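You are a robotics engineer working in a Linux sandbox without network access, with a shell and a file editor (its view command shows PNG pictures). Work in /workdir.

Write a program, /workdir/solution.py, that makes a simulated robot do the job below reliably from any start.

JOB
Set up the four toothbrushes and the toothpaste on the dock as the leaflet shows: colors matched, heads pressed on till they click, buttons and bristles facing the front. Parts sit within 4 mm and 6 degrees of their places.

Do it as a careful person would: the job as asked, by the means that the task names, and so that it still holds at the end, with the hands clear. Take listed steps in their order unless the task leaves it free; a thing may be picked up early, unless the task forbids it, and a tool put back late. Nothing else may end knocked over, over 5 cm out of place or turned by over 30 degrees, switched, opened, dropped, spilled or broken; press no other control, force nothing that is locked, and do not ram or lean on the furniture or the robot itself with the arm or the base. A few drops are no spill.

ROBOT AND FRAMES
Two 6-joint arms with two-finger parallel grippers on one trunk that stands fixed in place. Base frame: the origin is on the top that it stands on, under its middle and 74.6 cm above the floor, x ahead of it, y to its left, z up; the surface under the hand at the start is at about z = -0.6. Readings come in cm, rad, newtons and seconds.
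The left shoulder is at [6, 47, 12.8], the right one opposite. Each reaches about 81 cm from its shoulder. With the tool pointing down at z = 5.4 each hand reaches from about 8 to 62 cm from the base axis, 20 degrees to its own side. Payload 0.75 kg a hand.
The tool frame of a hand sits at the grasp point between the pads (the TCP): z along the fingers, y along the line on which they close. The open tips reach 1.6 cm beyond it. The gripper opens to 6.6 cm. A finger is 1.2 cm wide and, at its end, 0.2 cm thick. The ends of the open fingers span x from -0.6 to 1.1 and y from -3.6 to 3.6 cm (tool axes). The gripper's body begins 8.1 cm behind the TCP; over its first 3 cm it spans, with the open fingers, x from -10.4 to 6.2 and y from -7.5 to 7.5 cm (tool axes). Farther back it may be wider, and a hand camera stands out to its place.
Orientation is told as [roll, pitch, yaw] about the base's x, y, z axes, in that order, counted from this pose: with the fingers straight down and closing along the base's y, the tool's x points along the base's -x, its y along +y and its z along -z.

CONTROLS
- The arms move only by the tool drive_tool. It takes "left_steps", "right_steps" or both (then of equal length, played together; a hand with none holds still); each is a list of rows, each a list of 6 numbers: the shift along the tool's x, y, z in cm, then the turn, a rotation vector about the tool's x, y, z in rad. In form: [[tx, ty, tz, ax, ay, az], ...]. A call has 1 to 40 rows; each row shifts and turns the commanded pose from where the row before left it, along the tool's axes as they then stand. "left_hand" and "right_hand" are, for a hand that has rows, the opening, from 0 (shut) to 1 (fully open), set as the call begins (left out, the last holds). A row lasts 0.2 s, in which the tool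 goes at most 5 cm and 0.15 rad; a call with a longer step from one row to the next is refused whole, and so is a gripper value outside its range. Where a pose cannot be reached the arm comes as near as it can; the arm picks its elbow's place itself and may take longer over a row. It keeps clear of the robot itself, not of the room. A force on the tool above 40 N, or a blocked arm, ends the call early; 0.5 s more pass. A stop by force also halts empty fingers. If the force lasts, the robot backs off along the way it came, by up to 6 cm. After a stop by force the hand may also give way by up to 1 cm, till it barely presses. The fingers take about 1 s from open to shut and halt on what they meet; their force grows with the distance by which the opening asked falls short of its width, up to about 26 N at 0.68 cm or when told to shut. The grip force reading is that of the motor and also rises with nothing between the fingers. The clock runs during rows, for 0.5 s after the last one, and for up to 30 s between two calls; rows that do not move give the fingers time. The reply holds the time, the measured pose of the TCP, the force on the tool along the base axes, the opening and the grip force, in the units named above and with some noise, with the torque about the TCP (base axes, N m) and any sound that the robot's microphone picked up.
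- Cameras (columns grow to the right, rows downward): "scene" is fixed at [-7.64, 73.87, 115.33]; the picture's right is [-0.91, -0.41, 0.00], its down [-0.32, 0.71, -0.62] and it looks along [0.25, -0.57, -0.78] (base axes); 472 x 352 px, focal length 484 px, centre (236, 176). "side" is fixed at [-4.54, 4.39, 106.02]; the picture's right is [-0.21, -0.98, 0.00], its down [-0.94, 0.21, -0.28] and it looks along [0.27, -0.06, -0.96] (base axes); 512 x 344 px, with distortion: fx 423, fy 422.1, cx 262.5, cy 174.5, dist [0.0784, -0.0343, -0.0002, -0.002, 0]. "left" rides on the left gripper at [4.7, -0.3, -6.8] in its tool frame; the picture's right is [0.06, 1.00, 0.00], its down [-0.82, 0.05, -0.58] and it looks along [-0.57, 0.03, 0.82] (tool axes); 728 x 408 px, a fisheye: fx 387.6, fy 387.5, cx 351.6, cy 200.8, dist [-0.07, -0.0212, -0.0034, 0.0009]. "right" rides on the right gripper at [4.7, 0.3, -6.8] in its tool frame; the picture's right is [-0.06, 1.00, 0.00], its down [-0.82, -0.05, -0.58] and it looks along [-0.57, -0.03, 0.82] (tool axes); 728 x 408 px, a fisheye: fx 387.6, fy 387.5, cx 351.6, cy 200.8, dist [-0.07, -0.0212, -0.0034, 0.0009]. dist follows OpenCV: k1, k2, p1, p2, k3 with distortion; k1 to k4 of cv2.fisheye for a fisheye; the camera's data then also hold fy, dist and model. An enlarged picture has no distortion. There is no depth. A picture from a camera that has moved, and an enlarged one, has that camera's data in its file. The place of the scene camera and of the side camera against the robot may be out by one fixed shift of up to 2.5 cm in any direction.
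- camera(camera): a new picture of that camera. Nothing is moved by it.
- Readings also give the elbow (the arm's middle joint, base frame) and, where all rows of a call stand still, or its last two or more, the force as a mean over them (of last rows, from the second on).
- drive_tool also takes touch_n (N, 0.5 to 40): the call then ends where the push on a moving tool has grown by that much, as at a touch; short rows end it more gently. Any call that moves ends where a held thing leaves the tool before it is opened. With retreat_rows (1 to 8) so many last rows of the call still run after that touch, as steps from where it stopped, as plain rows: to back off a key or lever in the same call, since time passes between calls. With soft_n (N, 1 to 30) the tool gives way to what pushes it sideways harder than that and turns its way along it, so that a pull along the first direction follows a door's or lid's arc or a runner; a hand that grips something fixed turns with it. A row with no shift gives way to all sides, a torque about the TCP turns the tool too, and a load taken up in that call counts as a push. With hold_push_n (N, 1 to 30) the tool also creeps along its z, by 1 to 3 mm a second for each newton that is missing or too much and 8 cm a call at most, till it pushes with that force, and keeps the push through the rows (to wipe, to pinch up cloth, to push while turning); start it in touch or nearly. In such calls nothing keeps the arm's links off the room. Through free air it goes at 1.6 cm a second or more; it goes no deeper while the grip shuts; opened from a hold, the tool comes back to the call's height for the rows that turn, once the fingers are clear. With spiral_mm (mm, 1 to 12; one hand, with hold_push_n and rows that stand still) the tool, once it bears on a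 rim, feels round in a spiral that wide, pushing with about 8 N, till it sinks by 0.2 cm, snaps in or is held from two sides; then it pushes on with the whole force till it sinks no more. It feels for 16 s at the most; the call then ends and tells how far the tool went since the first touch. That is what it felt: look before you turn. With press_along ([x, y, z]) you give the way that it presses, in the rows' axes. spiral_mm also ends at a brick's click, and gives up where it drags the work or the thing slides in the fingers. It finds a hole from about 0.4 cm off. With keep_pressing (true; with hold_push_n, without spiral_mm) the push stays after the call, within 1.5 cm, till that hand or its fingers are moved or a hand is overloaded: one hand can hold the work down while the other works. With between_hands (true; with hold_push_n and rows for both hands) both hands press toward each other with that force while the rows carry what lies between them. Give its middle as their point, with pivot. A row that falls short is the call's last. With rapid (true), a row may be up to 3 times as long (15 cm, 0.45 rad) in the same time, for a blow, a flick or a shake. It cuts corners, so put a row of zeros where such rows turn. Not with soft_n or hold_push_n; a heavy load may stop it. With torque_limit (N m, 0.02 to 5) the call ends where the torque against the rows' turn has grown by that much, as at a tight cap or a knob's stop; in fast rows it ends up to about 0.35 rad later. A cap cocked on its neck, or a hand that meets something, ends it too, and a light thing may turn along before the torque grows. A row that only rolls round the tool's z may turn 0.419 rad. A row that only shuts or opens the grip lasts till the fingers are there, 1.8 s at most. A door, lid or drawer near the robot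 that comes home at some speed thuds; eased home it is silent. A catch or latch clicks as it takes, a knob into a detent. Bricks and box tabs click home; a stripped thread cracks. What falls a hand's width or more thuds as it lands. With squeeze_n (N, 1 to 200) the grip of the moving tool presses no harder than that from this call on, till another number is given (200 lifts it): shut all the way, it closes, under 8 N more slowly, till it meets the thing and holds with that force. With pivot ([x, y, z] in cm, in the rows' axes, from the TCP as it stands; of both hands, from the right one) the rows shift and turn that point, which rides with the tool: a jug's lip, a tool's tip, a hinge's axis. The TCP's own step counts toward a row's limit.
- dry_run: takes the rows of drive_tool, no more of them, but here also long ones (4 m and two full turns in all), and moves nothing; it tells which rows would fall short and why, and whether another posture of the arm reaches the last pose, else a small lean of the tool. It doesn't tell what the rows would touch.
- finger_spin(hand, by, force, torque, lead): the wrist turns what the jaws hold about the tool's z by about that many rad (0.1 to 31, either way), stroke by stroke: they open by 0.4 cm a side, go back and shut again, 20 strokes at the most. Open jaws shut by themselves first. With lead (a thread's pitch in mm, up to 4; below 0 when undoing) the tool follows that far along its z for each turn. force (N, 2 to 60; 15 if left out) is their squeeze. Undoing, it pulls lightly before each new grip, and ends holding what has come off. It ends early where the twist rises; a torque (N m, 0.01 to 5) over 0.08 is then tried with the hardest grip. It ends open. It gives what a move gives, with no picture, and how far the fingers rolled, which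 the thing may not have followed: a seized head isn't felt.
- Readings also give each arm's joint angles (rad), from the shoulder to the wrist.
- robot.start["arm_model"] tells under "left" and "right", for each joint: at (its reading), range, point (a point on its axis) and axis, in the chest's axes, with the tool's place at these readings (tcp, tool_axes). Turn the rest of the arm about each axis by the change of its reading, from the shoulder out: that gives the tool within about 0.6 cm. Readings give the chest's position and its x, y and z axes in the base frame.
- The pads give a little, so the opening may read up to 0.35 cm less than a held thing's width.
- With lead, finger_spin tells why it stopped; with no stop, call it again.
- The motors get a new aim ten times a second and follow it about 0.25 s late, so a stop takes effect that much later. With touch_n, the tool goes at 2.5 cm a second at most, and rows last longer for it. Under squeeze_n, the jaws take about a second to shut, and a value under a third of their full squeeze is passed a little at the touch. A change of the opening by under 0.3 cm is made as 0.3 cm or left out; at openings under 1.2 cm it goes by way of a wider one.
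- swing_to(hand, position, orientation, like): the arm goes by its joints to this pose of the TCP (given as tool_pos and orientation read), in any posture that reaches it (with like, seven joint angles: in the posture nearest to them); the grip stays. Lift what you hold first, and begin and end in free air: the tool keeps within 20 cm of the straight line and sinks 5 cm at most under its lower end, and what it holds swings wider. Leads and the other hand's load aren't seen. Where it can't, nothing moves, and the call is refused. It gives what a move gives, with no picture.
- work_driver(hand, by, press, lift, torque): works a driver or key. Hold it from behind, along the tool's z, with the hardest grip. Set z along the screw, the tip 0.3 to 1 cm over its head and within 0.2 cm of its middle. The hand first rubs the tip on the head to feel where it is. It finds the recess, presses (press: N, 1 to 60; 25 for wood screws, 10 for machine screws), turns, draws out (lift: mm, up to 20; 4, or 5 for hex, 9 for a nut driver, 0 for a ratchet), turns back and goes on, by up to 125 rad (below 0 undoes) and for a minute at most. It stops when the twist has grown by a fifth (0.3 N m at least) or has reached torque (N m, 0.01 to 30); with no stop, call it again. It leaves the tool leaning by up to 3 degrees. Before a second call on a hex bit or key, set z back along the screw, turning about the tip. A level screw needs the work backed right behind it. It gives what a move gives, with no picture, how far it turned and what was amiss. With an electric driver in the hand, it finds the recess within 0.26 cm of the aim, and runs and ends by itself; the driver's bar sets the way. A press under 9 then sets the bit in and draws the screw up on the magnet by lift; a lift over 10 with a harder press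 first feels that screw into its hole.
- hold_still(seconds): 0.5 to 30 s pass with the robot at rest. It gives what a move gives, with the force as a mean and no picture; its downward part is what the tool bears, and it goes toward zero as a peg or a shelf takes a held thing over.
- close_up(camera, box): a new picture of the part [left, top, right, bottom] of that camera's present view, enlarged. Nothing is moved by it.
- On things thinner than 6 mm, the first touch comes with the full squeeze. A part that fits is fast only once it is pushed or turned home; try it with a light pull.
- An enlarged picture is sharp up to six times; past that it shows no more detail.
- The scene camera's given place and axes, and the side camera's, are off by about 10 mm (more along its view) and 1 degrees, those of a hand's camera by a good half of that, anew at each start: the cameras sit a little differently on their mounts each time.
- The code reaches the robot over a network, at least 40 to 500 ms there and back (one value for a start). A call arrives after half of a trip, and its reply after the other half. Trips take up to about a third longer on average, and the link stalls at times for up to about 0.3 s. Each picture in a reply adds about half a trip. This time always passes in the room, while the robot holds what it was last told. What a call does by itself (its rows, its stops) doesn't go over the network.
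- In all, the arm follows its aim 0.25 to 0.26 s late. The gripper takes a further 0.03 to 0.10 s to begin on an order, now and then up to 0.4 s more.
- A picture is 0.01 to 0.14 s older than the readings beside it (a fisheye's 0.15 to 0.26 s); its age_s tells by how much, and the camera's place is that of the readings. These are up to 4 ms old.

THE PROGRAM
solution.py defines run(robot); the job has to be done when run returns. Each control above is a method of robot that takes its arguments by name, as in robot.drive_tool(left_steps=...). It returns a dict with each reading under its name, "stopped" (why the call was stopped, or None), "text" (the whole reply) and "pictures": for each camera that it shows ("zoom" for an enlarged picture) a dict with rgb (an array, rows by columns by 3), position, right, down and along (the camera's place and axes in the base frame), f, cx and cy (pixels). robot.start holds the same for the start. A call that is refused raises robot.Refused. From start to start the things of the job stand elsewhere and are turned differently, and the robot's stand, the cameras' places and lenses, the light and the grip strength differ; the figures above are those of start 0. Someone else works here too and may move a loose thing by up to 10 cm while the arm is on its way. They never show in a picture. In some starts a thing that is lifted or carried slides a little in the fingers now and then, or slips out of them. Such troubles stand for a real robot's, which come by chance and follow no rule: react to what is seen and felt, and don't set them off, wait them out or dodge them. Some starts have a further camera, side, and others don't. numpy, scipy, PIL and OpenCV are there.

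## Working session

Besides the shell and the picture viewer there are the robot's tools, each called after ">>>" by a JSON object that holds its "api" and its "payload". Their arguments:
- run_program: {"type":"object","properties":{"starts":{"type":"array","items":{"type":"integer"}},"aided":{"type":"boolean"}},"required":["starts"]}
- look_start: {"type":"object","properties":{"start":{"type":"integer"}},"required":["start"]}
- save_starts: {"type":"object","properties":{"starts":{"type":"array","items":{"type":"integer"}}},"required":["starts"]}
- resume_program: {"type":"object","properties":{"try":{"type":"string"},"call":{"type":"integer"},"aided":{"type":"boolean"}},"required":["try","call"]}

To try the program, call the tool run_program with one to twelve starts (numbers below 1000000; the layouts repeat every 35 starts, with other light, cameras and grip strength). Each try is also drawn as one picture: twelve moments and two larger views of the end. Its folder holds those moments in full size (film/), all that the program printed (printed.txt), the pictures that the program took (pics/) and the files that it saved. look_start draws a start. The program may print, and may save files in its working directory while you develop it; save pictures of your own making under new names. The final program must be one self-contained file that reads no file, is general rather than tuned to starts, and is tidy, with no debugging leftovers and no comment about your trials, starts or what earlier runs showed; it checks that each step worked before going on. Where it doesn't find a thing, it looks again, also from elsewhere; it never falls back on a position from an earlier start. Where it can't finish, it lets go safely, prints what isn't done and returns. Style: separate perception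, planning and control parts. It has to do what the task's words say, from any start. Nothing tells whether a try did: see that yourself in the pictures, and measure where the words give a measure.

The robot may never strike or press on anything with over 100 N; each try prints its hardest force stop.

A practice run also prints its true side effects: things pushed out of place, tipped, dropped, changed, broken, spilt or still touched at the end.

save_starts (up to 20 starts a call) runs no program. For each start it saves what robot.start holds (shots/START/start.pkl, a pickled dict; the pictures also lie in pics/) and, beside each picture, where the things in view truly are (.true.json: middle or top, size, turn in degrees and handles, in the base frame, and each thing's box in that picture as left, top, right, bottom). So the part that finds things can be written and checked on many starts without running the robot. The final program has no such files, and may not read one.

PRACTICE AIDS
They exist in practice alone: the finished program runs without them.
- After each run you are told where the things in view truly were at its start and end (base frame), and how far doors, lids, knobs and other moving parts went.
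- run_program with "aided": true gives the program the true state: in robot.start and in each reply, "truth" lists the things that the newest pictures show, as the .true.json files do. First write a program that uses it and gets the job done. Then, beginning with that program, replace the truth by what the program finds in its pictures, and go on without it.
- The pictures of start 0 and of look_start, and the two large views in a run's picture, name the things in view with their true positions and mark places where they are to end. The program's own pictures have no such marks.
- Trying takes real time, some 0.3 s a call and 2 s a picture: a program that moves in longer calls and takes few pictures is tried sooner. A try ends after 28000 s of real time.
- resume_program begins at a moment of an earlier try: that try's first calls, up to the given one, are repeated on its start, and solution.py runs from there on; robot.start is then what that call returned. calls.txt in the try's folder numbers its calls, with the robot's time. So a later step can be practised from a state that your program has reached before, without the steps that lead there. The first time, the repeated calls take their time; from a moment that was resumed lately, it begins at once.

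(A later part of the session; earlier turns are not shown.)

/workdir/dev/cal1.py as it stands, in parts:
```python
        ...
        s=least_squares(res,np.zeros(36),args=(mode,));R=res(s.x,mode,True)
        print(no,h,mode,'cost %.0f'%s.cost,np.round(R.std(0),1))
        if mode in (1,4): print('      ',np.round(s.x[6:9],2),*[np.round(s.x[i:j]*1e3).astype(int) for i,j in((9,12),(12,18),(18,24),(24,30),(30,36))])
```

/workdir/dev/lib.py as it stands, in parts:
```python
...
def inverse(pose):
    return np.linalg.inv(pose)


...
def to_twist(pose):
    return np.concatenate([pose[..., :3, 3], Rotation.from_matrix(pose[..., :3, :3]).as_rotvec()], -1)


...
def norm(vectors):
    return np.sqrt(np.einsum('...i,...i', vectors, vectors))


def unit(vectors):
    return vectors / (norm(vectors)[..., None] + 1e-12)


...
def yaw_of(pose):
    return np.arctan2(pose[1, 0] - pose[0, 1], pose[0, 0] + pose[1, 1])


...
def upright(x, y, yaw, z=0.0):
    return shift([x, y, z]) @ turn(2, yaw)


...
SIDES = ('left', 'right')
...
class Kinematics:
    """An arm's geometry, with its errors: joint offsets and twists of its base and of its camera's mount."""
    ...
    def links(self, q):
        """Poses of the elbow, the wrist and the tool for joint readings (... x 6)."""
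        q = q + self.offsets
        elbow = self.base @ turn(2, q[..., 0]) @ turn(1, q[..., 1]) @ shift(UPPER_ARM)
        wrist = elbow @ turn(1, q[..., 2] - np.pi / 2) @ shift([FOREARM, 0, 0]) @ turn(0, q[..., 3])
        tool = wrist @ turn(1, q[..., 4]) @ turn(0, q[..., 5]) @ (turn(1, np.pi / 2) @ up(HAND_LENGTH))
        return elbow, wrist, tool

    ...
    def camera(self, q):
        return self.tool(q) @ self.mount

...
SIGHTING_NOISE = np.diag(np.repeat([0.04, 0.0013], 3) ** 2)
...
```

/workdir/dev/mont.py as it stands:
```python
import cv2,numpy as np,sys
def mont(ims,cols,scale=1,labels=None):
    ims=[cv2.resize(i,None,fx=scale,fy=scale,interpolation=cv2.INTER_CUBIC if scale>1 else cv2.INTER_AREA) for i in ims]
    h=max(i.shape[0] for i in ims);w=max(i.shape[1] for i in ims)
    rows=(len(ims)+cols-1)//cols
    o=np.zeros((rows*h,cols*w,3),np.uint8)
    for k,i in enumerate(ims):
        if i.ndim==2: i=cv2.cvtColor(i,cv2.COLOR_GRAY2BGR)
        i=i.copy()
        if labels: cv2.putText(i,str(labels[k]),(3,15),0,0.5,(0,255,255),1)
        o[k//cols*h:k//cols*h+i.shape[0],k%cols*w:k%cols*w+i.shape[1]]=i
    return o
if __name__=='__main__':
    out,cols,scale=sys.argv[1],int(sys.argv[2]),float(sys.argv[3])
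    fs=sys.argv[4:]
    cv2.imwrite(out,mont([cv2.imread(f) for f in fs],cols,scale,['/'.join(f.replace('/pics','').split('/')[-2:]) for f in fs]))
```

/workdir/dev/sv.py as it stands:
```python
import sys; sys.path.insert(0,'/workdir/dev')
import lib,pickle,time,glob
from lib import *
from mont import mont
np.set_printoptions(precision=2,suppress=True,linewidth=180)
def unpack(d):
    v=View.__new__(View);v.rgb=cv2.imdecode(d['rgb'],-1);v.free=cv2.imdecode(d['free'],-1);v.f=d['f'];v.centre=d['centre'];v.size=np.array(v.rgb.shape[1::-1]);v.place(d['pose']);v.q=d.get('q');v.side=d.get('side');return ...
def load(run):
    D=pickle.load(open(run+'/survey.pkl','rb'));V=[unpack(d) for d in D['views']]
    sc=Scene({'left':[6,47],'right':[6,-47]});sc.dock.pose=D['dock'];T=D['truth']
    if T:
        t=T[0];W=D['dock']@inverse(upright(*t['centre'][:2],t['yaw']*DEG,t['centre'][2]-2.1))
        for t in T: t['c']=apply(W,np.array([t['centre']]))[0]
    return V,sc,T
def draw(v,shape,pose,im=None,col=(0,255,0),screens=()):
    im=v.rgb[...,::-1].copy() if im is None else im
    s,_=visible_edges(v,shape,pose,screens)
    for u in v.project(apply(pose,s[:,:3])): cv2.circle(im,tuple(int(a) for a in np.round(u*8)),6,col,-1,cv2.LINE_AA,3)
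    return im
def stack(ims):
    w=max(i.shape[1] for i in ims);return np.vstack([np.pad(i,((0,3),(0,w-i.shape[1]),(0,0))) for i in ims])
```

```bash
cd /workdir/dev && cat > c5.py <<'EOF'
from sv import *
R=pickle.load(open('c4.pkl','rb'))
def torque(K,q):
    e,w,t=K.links(q[...,None,:]+np.vstack([np.eye(6),np.zeros(6)])*1e-4);E=.088*(e[...,2,3]-t[...,2,0])+.083*w[...,2,3]+.034*t[...,2,3];return (E[...,:6]-E[...,6:])/1e-4
def test(name,base=(.6,.6,.6,.01,.01,.01),flex=1e-9,f0=np.zeros(6),zc=1e-9,offs=(.015,.05),mt=(.6,.008),show=False):
    out=[];FL=[];cs=[]
    for run,D in R.items():
        one=np.r_[np.repeat(offs,3),base,np.repeat(mt,3)];S=np.r_[one,one,np.ones(6)*flex,1e3,1e3,1e2,zc];x0=np.zeros(len(S));x0[42:45]=*D['dock'][:2,3],yaw_of(D['dock'])
        def prep(L): return [[np.array(c) for c in zip(*[l[1:] for l in L if l[0]==s])] for s in SIDES]
        C=prep(D['cal']);E=prep(D['ev'])
        for i,s in enumerate(SIDES):
            C[i][2]=np.linalg.inv(np.linalg.cholesky(.15*C[i][2]+SIGHTING_NOISE))
            for X in (C,E): X[i].append(torque(Kinematics(*D['nom'][s]),X[i][0]))
        def cam(x,i,q,tq): return inverse(upright(*x[42:]))@Kinematics(*D['nom'][SIDES[i]],x[18*i:18*i+18]).camera(q-(f0+x[36:42])*tq)
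        def res(x): return np.concatenate([x/S]+[(c[2]@to_twist(inverse(cam(x,i,c[0],c[3])@c[1]))[...,None]).ravel() for i,c in enumerate(C)])
        r=least_squares(lambda u:res(x0+u*np.minimum(S,1)),x0*0,loss='soft_l1',f_scale=3);x=x0+r.x*np.minimum(S,1);FL.append(np.r_[x[36:42]*1e3,x[45]-D['z']]);cs.append(r.cost)
        for i,e in enumerate(E):
            c=cam(x,i,e[0],e[3]);ray=np.einsum('nij,nj->ni',c[:,:3,:3],e[1]);d=c[:,:3,3]+ray-e[2];u=unit(ray)
            out.append((np.median(norm(d-u*(d*u).sum(1)[:,None])),np.median(d[:,2])))
    out=np.array(out);print(name,'cost %.0f'%np.mean(cs),'lat %.3f'%out[:,0].mean(),out[:,0],'z',out[:,1])
    if show: print(np.array(FL))
tight=(.01,.01,.01,2e-4,2e-4,2e-4)
test('now');test('tight',base=tight,zc=.6,show=1);test('tight+flex',base=tight,zc=.6,flex=np.array([1e-9,.003,.003,.01,.01,.01]),show=1)
EOF
python3 c5.py
```

```text
now cost 35 lat 0.238 [0.41 0.15 0.15 0.16 0.18 0.19 0.12 0.11 0.49 0.28 0.14 0.47] z [-0.02 -0.14 -0.02 -0.14 -0.05 -0.08 -0.02 -0.04  0.07 -0.04  0.11  0.06]
tight cost 63 lat 0.294 [0.24 0.14 0.2  0.19 0.25 0.32 0.14 0.15 0.58 0.26 0.14 0.91] z [-0.05 -0.16 -0.02 -0.16  0.08 -0.04  0.11 -0.2   0.03  0.02  0.12  0.13]
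[[-0.    0.   -0.   -0.   -0.   -0.    0.17]
 [-0.   -0.    0.    0.    0.    0.   -0.12]
 [-0.   -0.    0.   -0.    0.    0.   -0.1 ]
 [ 0.   -0.   -0.   -0.    0.   -0.   -0.39]
 [ 0.    0.   -0.   -0.    0.    0.    0.01]
 [-0.    0.   -0.    0.    0.   -0.   -0.11]]
tight+flex cost 56 lat 0.301 [0.29 0.2  0.2  0.17 0.23 0.3  0.15 0.23 0.61 0.24 0.14 0.84] z [-0.03 -0.17 -0.   -0.15  0.08 -0.05  0.09 -0.23  0.    0.01  0.13  0.09]
[[-0.    0.77 -1.85  5.32  3.19 -1.32  0.1 ]
 [-0.   -0.03  1.47  7.23  1.41 -1.63 -0.31]
 [-0.   -0.52 -0.09  3.04  5.32 -1.63 -0.26]
 [ 0.   -0.62  2.5   2.25  0.21 -1.16 -0.52]
 [ 0.    0.27 -1.12  4.74  1.9  -6.11 -0.05]
 [-0.   -0.28  0.1   6.95 -0.56 -5.98 -0.3 ]]
```

```bash
cd /workdir && wc -l src/*.py dev/*.py && cat dev/build.py
```

```text
   116 src/00_geometry.py
    70 src/05_arm.py
   123 src/10_shapes.py
   160 src/15_models.py
    73 src/20_view.py
    85 src/30_fit.py
   101 src/35_search.py
    39 src/37_detect.py
    28 src/38_spin.py
   104 src/50_paths.py
    81 src/55_grasps.py
   136 src/70_control.py
   106 src/80_job.py
    12 dev/build.py
    16 dev/c4.py
    23 dev/c5.py
    44 dev/cal1.py
    20 dev/cal2.py
    33 dev/cal3.py
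    82 dev/e_h.py
     6 dev/e_survey.py
    71 dev/e_x.py
    41 dev/g_dock.py
    30 dev/g_fing.py
    11 dev/g_hand.py
    30 dev/g_handle.py
    26 dev/g_head.py
    42 dev/g_parts.py
    84 dev/geo.py
    44 dev/hooks.py
    62 dev/k0.py
    16 dev/layouts.py
  1249 dev/lib.py
    11 dev/m0.py
    25 dev/m1.py
    12 dev/m2.py
    11 dev/m3.py
    13 dev/mock.py
    16 dev/mont.py
    21 dev/sv.py
    15 dev/t.py
    15 dev/t2.py
    13 dev/tr.py
  3316 total
import glob,sys,re
src='\n\n'.join(open(f).read() for f in sorted(glob.glob('/workdir/src/*.py')))
open('/workdir/dev/lib.py','w').write(src+'\nLOG=lambda *a:None\nSHOW=lambda *a:None\n')
if 'final' in sys.argv: open('/workdir/solution.py','w').write(re.sub(r'(?m)^ *(LOG|SHOW)\(.*\n','',src))
elif len(sys.argv)>1:
    open('/workdir/solution.py','w').write(src.replace('def run(robot)','def run_job(robot)')+'\n\n'+open('/workdir/dev/'+sys.argv[1]+'.py').read()+'''
def run(robot):
    import sys,traceback;sys.path.insert(0,'/workdir/dev');import hooks
    dev=hooks.Dev(robot,globals())
    try: experiment(dev)
    except Exception: LOG(traceback.format_exc());print(traceback.format_exc()[-300:])
''')
```

```bash
cd /workdir && cat src/00_geometry.py src/05_arm.py src/10_shapes.py src/15_models.py
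```

```text
"""Set up the toothbrush station: handles, rings, heads, covers and toothpaste, in the leaflet's order.

The file has five parts: geometry and models, perception, planning, control and the job itself.
Lengths are in cm, angles in rad.  A pose is a 4x4 matrix.  A part's frame has its origin in the
middle of its foot, z up its axis and -y toward its front (button, bristles, the dock's FRONT).
"""
from functools import cached_property

import cv2
import numpy as np
from scipy.optimize import least_squares, linear_sum_assignment
from scipy.sparse.csgraph import dijkstra
from scipy.spatial.transform import Rotation

cv2.setNumThreads(1)
DEG = np.pi / 180
RANDOM = np.random.default_rng(1)


class Setback(Exception):
    """A step did not work out; the caller looks again and tries anew."""


# ======================================================================================
# Geometry
# ======================================================================================

def turn(axis, angle):
    """Pose(s) turned about the x (0), y (1) or z (2) axis."""
    angle = np.asarray(angle, float)
    pose = np.zeros(angle.shape + (4, 4))
    i, j = (axis + 1) % 3, (axis + 2) % 3
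    pose[..., axis, axis] = pose[..., 3, 3] = 1
    pose[..., i, i] = pose[..., j, j] = np.cos(angle)
    pose[..., j, i] = np.sin(angle)
    pose[..., i, j] = -pose[..., j, i]
    return pose


def shift(offset):
    """Pose(s) shifted by the offset."""
    offset = np.asarray(offset, float)
    pose = np.tile(np.eye(4), offset.shape[:-1] + (1, 1))
    pose[..., :3, 3] = offset
    return pose


def up(height):
    return shift([0, 0, height])


def inverse(pose):
    return np.linalg.inv(pose)


def apply(pose, points):
    """Points (n x 3) carried by a pose or by a stack of poses."""
    return points @ np.swapaxes(pose[..., :3, :3], -1, -2) + pose[..., None, :3, 3]


def from_twist(twist):
    """Pose from a shift and a rotation vector."""
    pose = shift(twist[:3])
    pose[:3, :3] = Rotation.from_rotvec(twist[3:]).as_matrix()
    return pose


def to_twist(pose):
    return np.concatenate([pose[..., :3, 3], Rotation.from_matrix(pose[..., :3, :3]).as_rotvec()], -1)


def adjoint(pose):
    """Matrix that takes a small twist from the pose's own frame to the outer frame."""
    rotation = pose[:3, :3]
    return np.block([[rotation, np.cross(pose[:3, 3], rotation.T).T], [np.zeros((3, 3)), rotation]])


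def spread(pose, frame, shifts, turns):
    """Covariance, in the frame of `pose`, of independent shifts and turns along the axes of `frame`."""
    root = adjoint(inverse(pose) @ frame) * np.r_[np.broadcast_to(shifts, 3), np.broadcast_to(turns, 3)]
    return root @ root.T


def norm(vectors):
    return np.sqrt(np.einsum('...i,...i', vectors, vectors))


def unit(vectors):
    return vectors / (norm(vectors)[..., None] + 1e-12)


def wrap(angle):
    return (angle + np.pi) % (2 * np.pi) - np.pi


def yaw_of(pose):
    return np.arctan2(pose[1, 0] - pose[0, 1], pose[0, 0] + pose[1, 1])


def tilt_of(pose):
    return np.arccos(np.clip(pose[2, 2], -1, 1))


def upright(x, y, yaw, z=0.0):
    return shift([x, y, z]) @ turn(2, yaw)


def between(first, last, shares):
    """Poses on the straight way from one pose to another."""
    twist = to_twist(inverse(first) @ last)
    return np.array([first @ from_twist(share * twist) for share in shares])


def grid(low, high, step):
    """Points (x, y) that cover a rectangle."""
    return np.mgrid[low[0]:high[0]:step, low[1]:high[1]:step].reshape(2, -1).T.astype(float)
# Joint angles are kept in the right arm's sense; MIRROR turns an arm's readings into that.
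SIDES = ('left', 'right')
MIRROR = {'left': np.array([-1, 1, 1, -1, 1, -1]), 'right': np.ones(6)}
# The ranges leave out the stretched elbow and the straight wrist, where the tool cannot be steered.
JOINT_LOW = np.array([-2.9, -1.7, 0.45, -2.95, 0.22, -2.95])
JOINT_HIGH = np.array([2.9, 1.17, 2.95, 2.95, 2.15, 2.95])
UPPER_ARM, FOREARM, HAND_LENGTH = np.array([5.955, 0, 30.0]), 30.0, 19.97
FULL_OPENING = 6.6
DOWN = turn(1, np.pi)


class Kinematics:
    """An arm's geometry, with its errors: joint offsets and twists of its base and of its camera's mount."""

    ERROR_SIZES = np.repeat([0.015, 0.05, 0.6, 0.01, 0.6, 0.008], 3)

    def __init__(self, shoulder, mount, errors=np.zeros(18)):
        self.offsets = errors[:6]
        self.base = shift(shoulder) @ from_twist(errors[6:12])
        self.mount = mount @ from_twist(errors[12:])

    def links(self, q):
        """Poses of the elbow, the wrist and the tool for joint readings (... x 6)."""
        q = q + self.offsets
        elbow = self.base @ turn(2, q[..., 0]) @ turn(1, q[..., 1]) @ shift(UPPER_ARM)
        wrist = elbow @ turn(1, q[..., 2] - np.pi / 2) @ shift([FOREARM, 0, 0]) @ turn(0, q[..., 3])
        tool = wrist @ turn(1, q[..., 4]) @ turn(0, q[..., 5]) @ (turn(1, np.pi / 2) @ up(HAND_LENGTH))
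        return elbow, wrist, tool

    def tool(self, q):
        return self.links(q)[2]

    def camera(self, q):
        return self.tool(q) @ self.mount

    def angles(self, tool):
        """Joint readings for tool poses, with the wrist bent forward; nan if out of reach."""
        tool = inverse(self.base) @ tool
        wrist = tool[..., :3, 3] - HAND_LENGTH * tool[..., :3, 2]
        upper, crook, span = norm(UPPER_ARM), np.arctan2(UPPER_ARM[0], UPPER_ARM[2]), norm(wrist)
        span = np.where((span > 5) & (span < upper + FOREARM), span, np.nan)
        q0 = np.arctan2(wrist[..., 1], wrist[..., 0])
        q1 = (np.arccos(wrist[..., 2] / span) - crook
              - np.arccos((upper ** 2 + span ** 2 - FOREARM ** 2) / (2 * upper * span)))
        q2 = np.arccos((span ** 2 - upper ** 2 - FOREARM ** 2) / (2 * upper * FOREARM)) + crook
        rest = turn(1, np.pi / 2 - q1 - q2) @ turn(2, -q0) @ tool @ turn(1, -np.pi / 2)
        return np.stack([q0, q1, q2, np.arctan2(rest[..., 1, 0], -rest[..., 2, 0]),
                         np.arccos(np.clip(rest[..., 0, 0], -1, 1)),
                         np.arctan2(rest[..., 0, 1], rest[..., 0, 2])], -1) - self.offsets


def hand_balls(opening):
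    """Balls (x, y, z, r) that cover the hand, in the tool's frame."""
    finger = np.array([[0, 0.12, 1.42, 0.2], [0.6, 0.12, 1.42, 0.2], [-0.15, 0.3, 0.9, 0.35], [0.65, 0.3, 0.9, 0.35],
                       [-0.35, 0.5, 0.1, 0.5], [0.7, 0.5, 0.1, 0.5], [-0.6, 0.85, -1, 0.75], [0.8, 0.85, -1, 0.75],
                       [-1, 1.3, -2.5, 1.05], [1, 1.3, -2.5, 1.05], [-1.6, 1.65, -4.5, 1.3], [1.9, 1.65, -4.5, 1.3],
                       [-0.9, 1.7, -6.7, 1.4], [1.1, 1.7, -6.7, 1.4]]) + [0, opening / 2, 0, 0]
    half = np.vstack([finger, [[-0.6, 6.3, -8.9, 1.7], [0.9, 6.3, -8.9, 1.7], [0.1, 3.4, -9, 2.2],
                               [-9.7, 1, -11.1, 1.9]]])
    middle = [[5.1, 0, -8.2, 1.2], [3.2, 0, -8.5, 0.8], [-6.7, 0, -12.3, 2.5], [-0.4, 0, -11.3, 3.6],
              [0, 0, -15.5, 3.7], [0, 0, -20, 4]]
    return np.vstack([half, half * [1, -1, 1, 1], middle])


def finger_hulls(opening):
    """Corners of the convex pieces of both fingers, in the tool's frame."""
    slices = [(1.65, -0.25, 0.85, 0, 0.25), (-3.2, -2.3, 2.2, 0.4, 2.5), (-4.6, -2.9, 3.2, 0.5, 2.7),
              (-7.5, -2, 2.3, 0.3, 2.7)]
    return [np.array([[x, side * (y + opening / 2), z] for z, *span in pair for x in span[:2] for y in span[2:]])
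            for pair in zip(slices, slices[1:]) for side in (1, -1)]
# ======================================================================================
# Models of the things
# ======================================================================================

class Shape:
    """A thing's build: solids that block, hide and cast outlines, fixed edges such as rims, and probes,
    each two points on the thing and two beside it, by which it is told from its surroundings."""

    def __init__(self, name, slender=False):
        self.name, self.slender = name, slender
        self.probes = np.zeros((0, 4, 3))
        self.cones = np.zeros((0, 6))     # x, y, z0, r0, z1, r1
        self.boxes = np.zeros((0, 2, 3))  # low corner, high corner
        self.flanks = np.zeros((0, 6))    # x, y, z, r, dr/dz, weight
        self.marks = np.zeros((0, 7))     # point, tangent, weight

    def lathe(self, profile, step, weight=1.0, at=(0, 0)):
        """Add a solid of revolution, given as (z, r) pairs."""
        for (z0, r0), (z1, r1) in zip(profile, profile[1:]):
            self.cones = np.vstack([self.cones, [*at, z0, r0, z1, r1]])
            count = round((z1 - z0) / step)
            slope = (r1 - r0) / (z1 - z0)
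            for z in z0 + (np.arange(count) + 0.5) * (z1 - z0) / max(count, 1):
                self.flanks = np.vstack([self.flanks, [*at, z, r0 + slope * (z - z0), slope, weight]])
        return self

    def box(self, low, high):
        self.boxes = np.concatenate([self.boxes, [[low, high]]])
        return self

    def loop(self, points, weight=1.0):
        """Add a smooth closed edge through the points."""
        tangents = unit(np.roll(points, -1, 0) - np.roll(points, 1, 0))
        self.marks = np.vstack([self.marks, np.c_[points, tangents, np.full(len(points), weight)]])
        return self

    def rim(self, z, r, count, weight=1.0, at=(0, 0)):
        angles = (np.arange(count) + 0.5) * 2 * np.pi / count
        return self.loop(np.c_[at[0] + r * np.cos(angles), at[1] + r * np.sin(angles), np.full(count, z)], weight)

    def line(self, corners, step, weight=1.0):
        """Add straight edges from corner to corner."""
        corners = np.array(corners, float)
        for a, b in zip(corners, corners[1:]):
            count = max(1, round(norm(b - a) / step))
            for share in (np.arange(count) + 0.5) / count:
                self.marks = np.vstack([self.marks, [*(a + share * (b - a)), *unit(b - a), weight]])
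        return self

    def probe(self, middles, inner, outer, way=(1, 0, 0)):
        """Add probes across the thing; on a slender thing they turn to face the camera."""
        reach = np.outer([inner, -inner, outer, -outer], way)
        self.probes = np.concatenate([self.probes, np.array(middles, float)[:, None] + reach])
        return self

    @cached_property
    def bounds(self):
        x, y, z0, r0, z1, r1 = self.cones.T
        r = np.maximum(r0, r1)
        corners = np.vstack([np.c_[x - r, y - r, z0], np.c_[x + r, y + r, z1], self.boxes.reshape(-1, 3)])
        return np.array([corners.min(0), corners.max(0)])

    @property
    def height(self):
        return self.bounds[1, 2]

    @property
    def corners(self):
        return np.stack(np.meshgrid(*self.bounds.T), -1).reshape(-1, 3)

    def radius(self, z):
        return np.interp(z, self.cones[:, [2, 4]].ravel(), self.cones[:, [3, 5]].ravel())

    def distance(self, points, far):
        """Distance of points from the solids, up to `far`."""
        near = ((points > self.bounds[0] - far) & (points < self.bounds[1] + far)).all(-1)
        p = points[near][:, None]
        x, y, z0, r0, z1, r1 = self.cones.T
        z = np.clip(p[..., 2], z0, z1)
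        outward = np.hypot(p[..., 0] - x, p[..., 1] - y) - r0 - (r1 - r0) * (z - z0) / (z1 - z0)
        result = np.full(points.shape[:-1], float(far))
        result[near] = np.hstack([np.hypot(np.maximum(outward, 0), p[..., 2] - z),
                                  norm(p - np.clip(p, self.boxes[:, 0], self.boxes[:, 1]))]).min(1, initial=far)
        return result

    def edges(self, eye):
        """All edge samples (point, tangent, weight) for an eye in the shape's frame, hidden or not."""
        x, y, z, r, slope, weight = self.flanks.T
        toward = np.arctan2(eye[1] - y, eye[0] - x)
        cosine = (r + slope * (eye[2] - z)) / (np.hypot(eye[0] - x, eye[1] - y) + 1e-9)
        samples = [self.marks]
        for side in (1, -1):
            angle = toward + side * np.arccos(np.clip(cosine, -1, 1))
            c, s = np.cos(angle), np.sin(angle)
            samples.append(np.stack([x + r * c, y + r * s, z, slope * c, slope * s, np.ones_like(z),
                                     weight * (np.abs(cosine) < 0.95)], 1))
        return np.vstack(samples)

    def outline(self, eye):
        """The edge samples that the shape itself does not hide."""
        samples = self.edges(eye)
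        return samples[(samples[:, 6] > 0) & ~self.hides(eye, samples[:, :3], -0.015)]

    def hides(self, eye, points, margin):
        """Which points lie behind the solids, grown by the margin."""
        ray = eye - points + 1e-9
        hidden = np.zeros(len(points), bool)
        if len(self.cones):
            x, y, z0, r0, z1, r1 = self.cones.T
            slope = (r1 - r0) / (z1 - z0)
            (px, py, pz), (dx, dy, dz) = points.T[..., None], ray.T[..., None]
            ta, tb = (z0 - margin - pz) / dz, (z1 + margin - pz) / dz
            first, last = np.maximum(np.minimum(ta, tb), 0), np.minimum(np.maximum(ta, tb), 1)
            radius, growth = r0 + margin + slope * (pz - z0), slope * dz
            a = dx * dx + dy * dy - growth * growth
            b = (px - x) * dx + (py - y) * dy - radius * growth
            c = (px - x) ** 2 + (py - y) ** 2 - radius * radius
            for t in (first, last, np.clip(-b / (a + 1e-12), first, last)):
                hidden |= ((first < last) & ((a * t + 2 * b) * t + c < 0)).any(1)
        for low, high in self.boxes:
            ta, tb = (low - margin - points) / ray, (high + margin - points) / ray
            hidden |= np.maximum(np.minimum(ta, tb).max(1), 0) < np.minimum(np.maximum(ta, tb).min(1), 1)
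        return hidden
COLOURS = ('blue', 'pink', 'green', 'orange')
SOCKET_X = {'blue': -12.5, 'pink': -6.5, 'green': -0.5, 'orange': 5.5, 'teal': 12.2}
SOCKET_FLOOR, SOCKET_TOP = 1.42, 4.2
HANDLE_SHOULDER, RING_HEIGHT, TRAY_TOP = 12.17, 0.7, 0.8
LEAFLET_LEAN = turn(0, -32 * DEG)


def on_axis(heights):
    return np.outer(heights, [0, 0, 1.0])


def box_corners(low, high):
    return np.stack(np.meshgrid(*zip(low, high)), -1).reshape(-1, 3)


def build_dock():
    shape = Shape('dock')
    for colour, x in SOCKET_X.items():
        outer, inner = (2.285, 1.86) if colour == 'teal' else (1.937, 1.497)
        shape.lathe([(SOCKET_FLOOR, outer), (SOCKET_TOP, outer)], 0.9, 0.5, (x, 0))
        shape.rim(SOCKET_TOP, outer, 20, 0.7, (x, 0)).rim(SOCKET_TOP, inner, 20, 1, (x, 0))
        if colour != 'teal':
            shape.rim(1.62, outer + 0.01, 16, 1, (x, 0)).rim(2.34, outer + 0.01, 16, 1, (x, 0))
    border = [(13.763 * sx + 2.225 * np.cos(angle), 2.256 * sy + 2.225 * np.sin(angle))
              for quarter, (sx, sy) in enumerate([(1, 1), (-1, 1), (-1, -1), (1, -1)])
              for angle in (quarter + np.linspace(0, 1, 5)) * np.pi / 2]
    for z, weight in ((1.376, 1), (0.287, 0.6)):
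        shape.line([(x, y, z) for x, y in border + border[:1]], 1.1, weight)
    for x, y in ((15.9, 2), (13.5, 4.4), (15.1, 3.6)):
        shape.box([-x, -y, 0], [x, y, 1.3])
    shape.probe([(x, 0, 1.5) for x in (-13, -9.5, -3.5, 2.5, 8.7, 13)], 3.2, 6.5, (0, 1, 0))
    return shape.probe([(0, y, 1.5) for y in (-2, 2)], 14.7, 18)


def build_tray():
    shape = Shape('tray').box([-11, -8, 0], [11, 8, TRAY_TOP])
    shape.line([(x, y, TRAY_TOP) for x, y in ((11, 8), (-11, 8), (-11, -8), (11, -8), (11, 8))], 1)
    for x in (-8.25, -2.75, 2.75, 8.25):
        shape.lathe([(TRAY_TOP, 0.95), (1.5, 0.95)], 9, at=(x, 5.5)).rim(1.5, 0.95, 12, 1, (x, 5.5))
        shape.lathe([(TRAY_TOP, 0.9), (1.9, 0.4)], 9, at=(x, 0))
        shape.lathe([(TRAY_TOP, 0.22), (1.7, 0.22)], 9, at=(x, -5.5))
    shape.probe([(x, 0, TRAY_TOP) for x in (-9.5, 0, 9.5)], 7, 9.5, (0, 1, 0))
    return shape.probe([(0, y, TRAY_TOP) for y in (-6.5, -3, 3, 6.5)], 10, 12.5)


def build_leaflet():
    shape = Shape('leaflet').box([-21.1, 0, 0], [21.1, 14, 31])
    shape.line([(-21.1, 0, 28), (-21.1, 0, 0.7), (21.1, 0, 0.7), (21.1, 0, 28)], 1)
    ends = [[(x, 0, z), (x, 0, z + 1.5), (1.2 * x, 0, z), (1.3 * x, 0, z)] for x in (-19.8, 19.8) for z in (2, 5)]
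    foot = [[(x, 0, 2.1), (x + 1, 0, 2.4), (x, -1, -0.6), (x + 1, -1.6, -1)] for x in (-19, -10, -2, 8, 18)]
    shape.probes = np.array(ends + foot)
    return shape


def build_handle():
    shape = Shape('handle', slender=True)
    shape.lathe([(0, 1.44), (3, 1.46), (8.5, 1.455), (10.3, 1.395), (HANDLE_SHOULDER, 1.305)], 0.45)
    shape.lathe([(HANDLE_SHOULDER, 0.556), (12.78, 0.556)], 0.2).lathe([(12.78, 0.24), (14.8, 0.24), (15, 0.12)], 0.2)
    shape.rim(0.05, 1.44, 20, 0.5).rim(2.87, 1.48, 20).rim(3.2, 1.48, 20)
    shape.rim(HANDLE_SHOULDER, 1.305, 24).rim(12.78, 0.556, 12)
    return shape.probe(on_axis([0.8, 4, 7, 9.5, 11.6]), 0.6, 2.1)


def build_ring():
    shape = Shape('ring').lathe([(0, 1.3), (0.6, 1.3), (RING_HEIGHT, 1.24)], 0.3)
    shape.rim(0.02, 1.3, 32).rim(0.6, 1.3, 32, 0.6).rim(0.69, 1.245, 32).rim(0.69, 0.66, 20)
    for angle in np.arange(3) * np.pi / 3:
        shape.probe(on_axis([RING_HEIGHT]), 0.95, 2, (np.cos(angle), np.sin(angle), 0))
    return shape


def build_head():
    shape = Shape('head', slender=True)
    shape.lathe([(0, 0.98), (0.44, 0.985), (2.15, 0.585), (3.98, 0.36), (5.4, 0.333)], 0.18)
    shape.rim(0.01, 0.98, 24).rim(0.36, 0.99, 24).box([-0.55, -0.8, 5.4], [0.55, 0.42, 7.6])
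    return shape.probe(on_axis([0.9]), 0.45, 1.5).probe(on_axis([2]), 0.2, 1.2).probe(on_axis([3.4, 4.8]), 0, 0.85)


def build_cover():
    shape = Shape('cover', slender=True).lathe([(0, 1.28), (7.87, 1.27), (8.4, 0.497)], 0.3)
    shape.rim(0, 1.28, 20).rim(8.4, 0.497, 10).rim(7.87, 1.27, 16, 0.5)
    return shape.probe(on_axis([0.5, 2.3, 4, 5.7, 7.5]), 1.25, 2.1)


def build_paste():
    shape = Shape('toothpaste', slender=True)
    shape.lathe([(0, 1.8), (3.57, 1.81), (10.59, 1.815), (13.78, 1.745), (14.2, 1.39)], 0.5)
    shape.rim(0.15, 1.8, 24, 0.5).rim(3.57, 1.82, 24).rim(10.59, 1.82, 24).rim(11.49, 1.8, 24).rim(14.2, 1.39, 24)
    return shape.probe(on_axis([4.5, 7, 9.7, 13]), 1, 2.5)


DOCK, TRAY, LEAFLET = build_dock(), build_tray(), build_leaflet()
HANDLE, RING, HEAD, COVER, PASTE = build_handle(), build_ring(), build_head(), build_cover(), build_paste()
ROUND = np.linspace(0, 2 * np.pi, 40, endpoint=False)
BUTTON = np.c_[0.55 * np.cos(ROUND), np.full(len(ROUND), -1.53), 7.96 + 0.94 * np.sin(ROUND)]
HANDLE_WITH_BUTTON = build_handle().loop(BUTTON, 1.5)
# The patch that tells a part's front, and the piece that hides it from behind, as corners of convex bodies.
FRONTS = {HANDLE: (BUTTON, np.c_[1.45 * np.cos(ROUND), 1.45 * np.sin(ROUND), np.resize([3, 12], len(ROUND))]),
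          HEAD: (box_corners([-0.46, -0.84, 5.52], [0.46, 0, 7.34]), box_corners([-0.52, 0, 5.4], [0.52, 0.4, 7.55]))}
TRUNK = Shape('trunk').lathe([(0, 6.3), (5, 6.3), (14, 4), (100, 3)], 999)
ARM_BASE = Shape('arm base').box([-22, -10.2, 0], [10.2, 10.2, 1.2]).lathe([(1, 9), (2.5, 6.5), (17, 6)], 999)
ARM_BASE.box([-19, -5, 0], [0, 5, 6])
PARKED_ARM = Shape('parked arm').box([-20, -8, 20], [28, 8, 70])


class Thing:
    """A thing on the table: its shape and colour, its pose (None while unknown) and what it belongs on."""

    def __init__(self, shape, colour, support=None, seat=None):
        self.shape, self.colour, self.support, self.seat = shape, colour, support, seat
        self.name = f'{colour} {shape.name}'
        self.pose = None
        self.seated = False

    @property
    def middle(self):
        return apply(self.pose, self.shape.bounds).mean(0)

    @property
    def corners(self):
        return apply(self.pose, self.shape.corners)

    @property
    def goal(self):
        return self.support.pose @ self.seat


class Scene:
    """All that is known of the table, whose top is the plane z = 0.  `parts` is in the leaflet's order."""

    def __init__(self, shoulders):
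        self.dock, self.tray, self.leaflet = Thing(DOCK, 'white'), Thing(TRAY, 'wood'), Thing(LEAFLET, 'white')
        sockets = {colour: shift([x, 0, SOCKET_FLOOR]) for colour, x in SOCKET_X.items()}
        handles = [Thing(HANDLE, colour, self.dock, sockets[colour]) for colour in COLOURS]
        on_ring = up(HANDLE_SHOULDER + RING_HEIGHT)
        self.steps = [handles,
                      [Thing(RING, handle.colour, handle, up(HANDLE_SHOULDER)) for handle in handles],
                      [Thing(HEAD, handle.colour, handle, on_ring) for handle in handles],
                      [Thing(COVER, 'clear', handle, on_ring) for handle in handles],
                      [Thing(PASTE, 'teal', self.dock, sockets['teal'])]]
        self.parts = sum(self.steps, [])
        self.things = [self.dock, self.tray, self.leaflet] + self.parts
        self.bases = {side: upright(*shoulder[:2], 0) for side, shoulder in shoulders.items()}

    def solids(self, without=()):
        """(shape, pose) of all that stands on the table."""
        things = [(thing.shape, thing.pose) for thing in self.things if thing.pose is not None and thing not in without]
        return things + [(TRUNK, np.eye(4))] + [(ARM_BASE, pose) for pose in self.bases.values()]

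    def screens(self, without=()):
        """The solids that cannot be seen through."""
        return [(shape, pose) for shape, pose in self.solids(without) if shape is not COVER]

    def ground(self, points):
        """The points (x, y) with the height of what a thing would rest on there."""
        points = np.pad(points[:, :2], ((0, 0), (0, 1)))
        for thing, top in ((self.tray, TRAY_TOP), (self.dock, SOCKET_FLOOR)):
            if thing.pose is not None:
                points[(np.abs(apply(inverse(thing.pose), points)) < thing.shape.bounds[1])[:, :2].all(1), 2] = top
        return points
```

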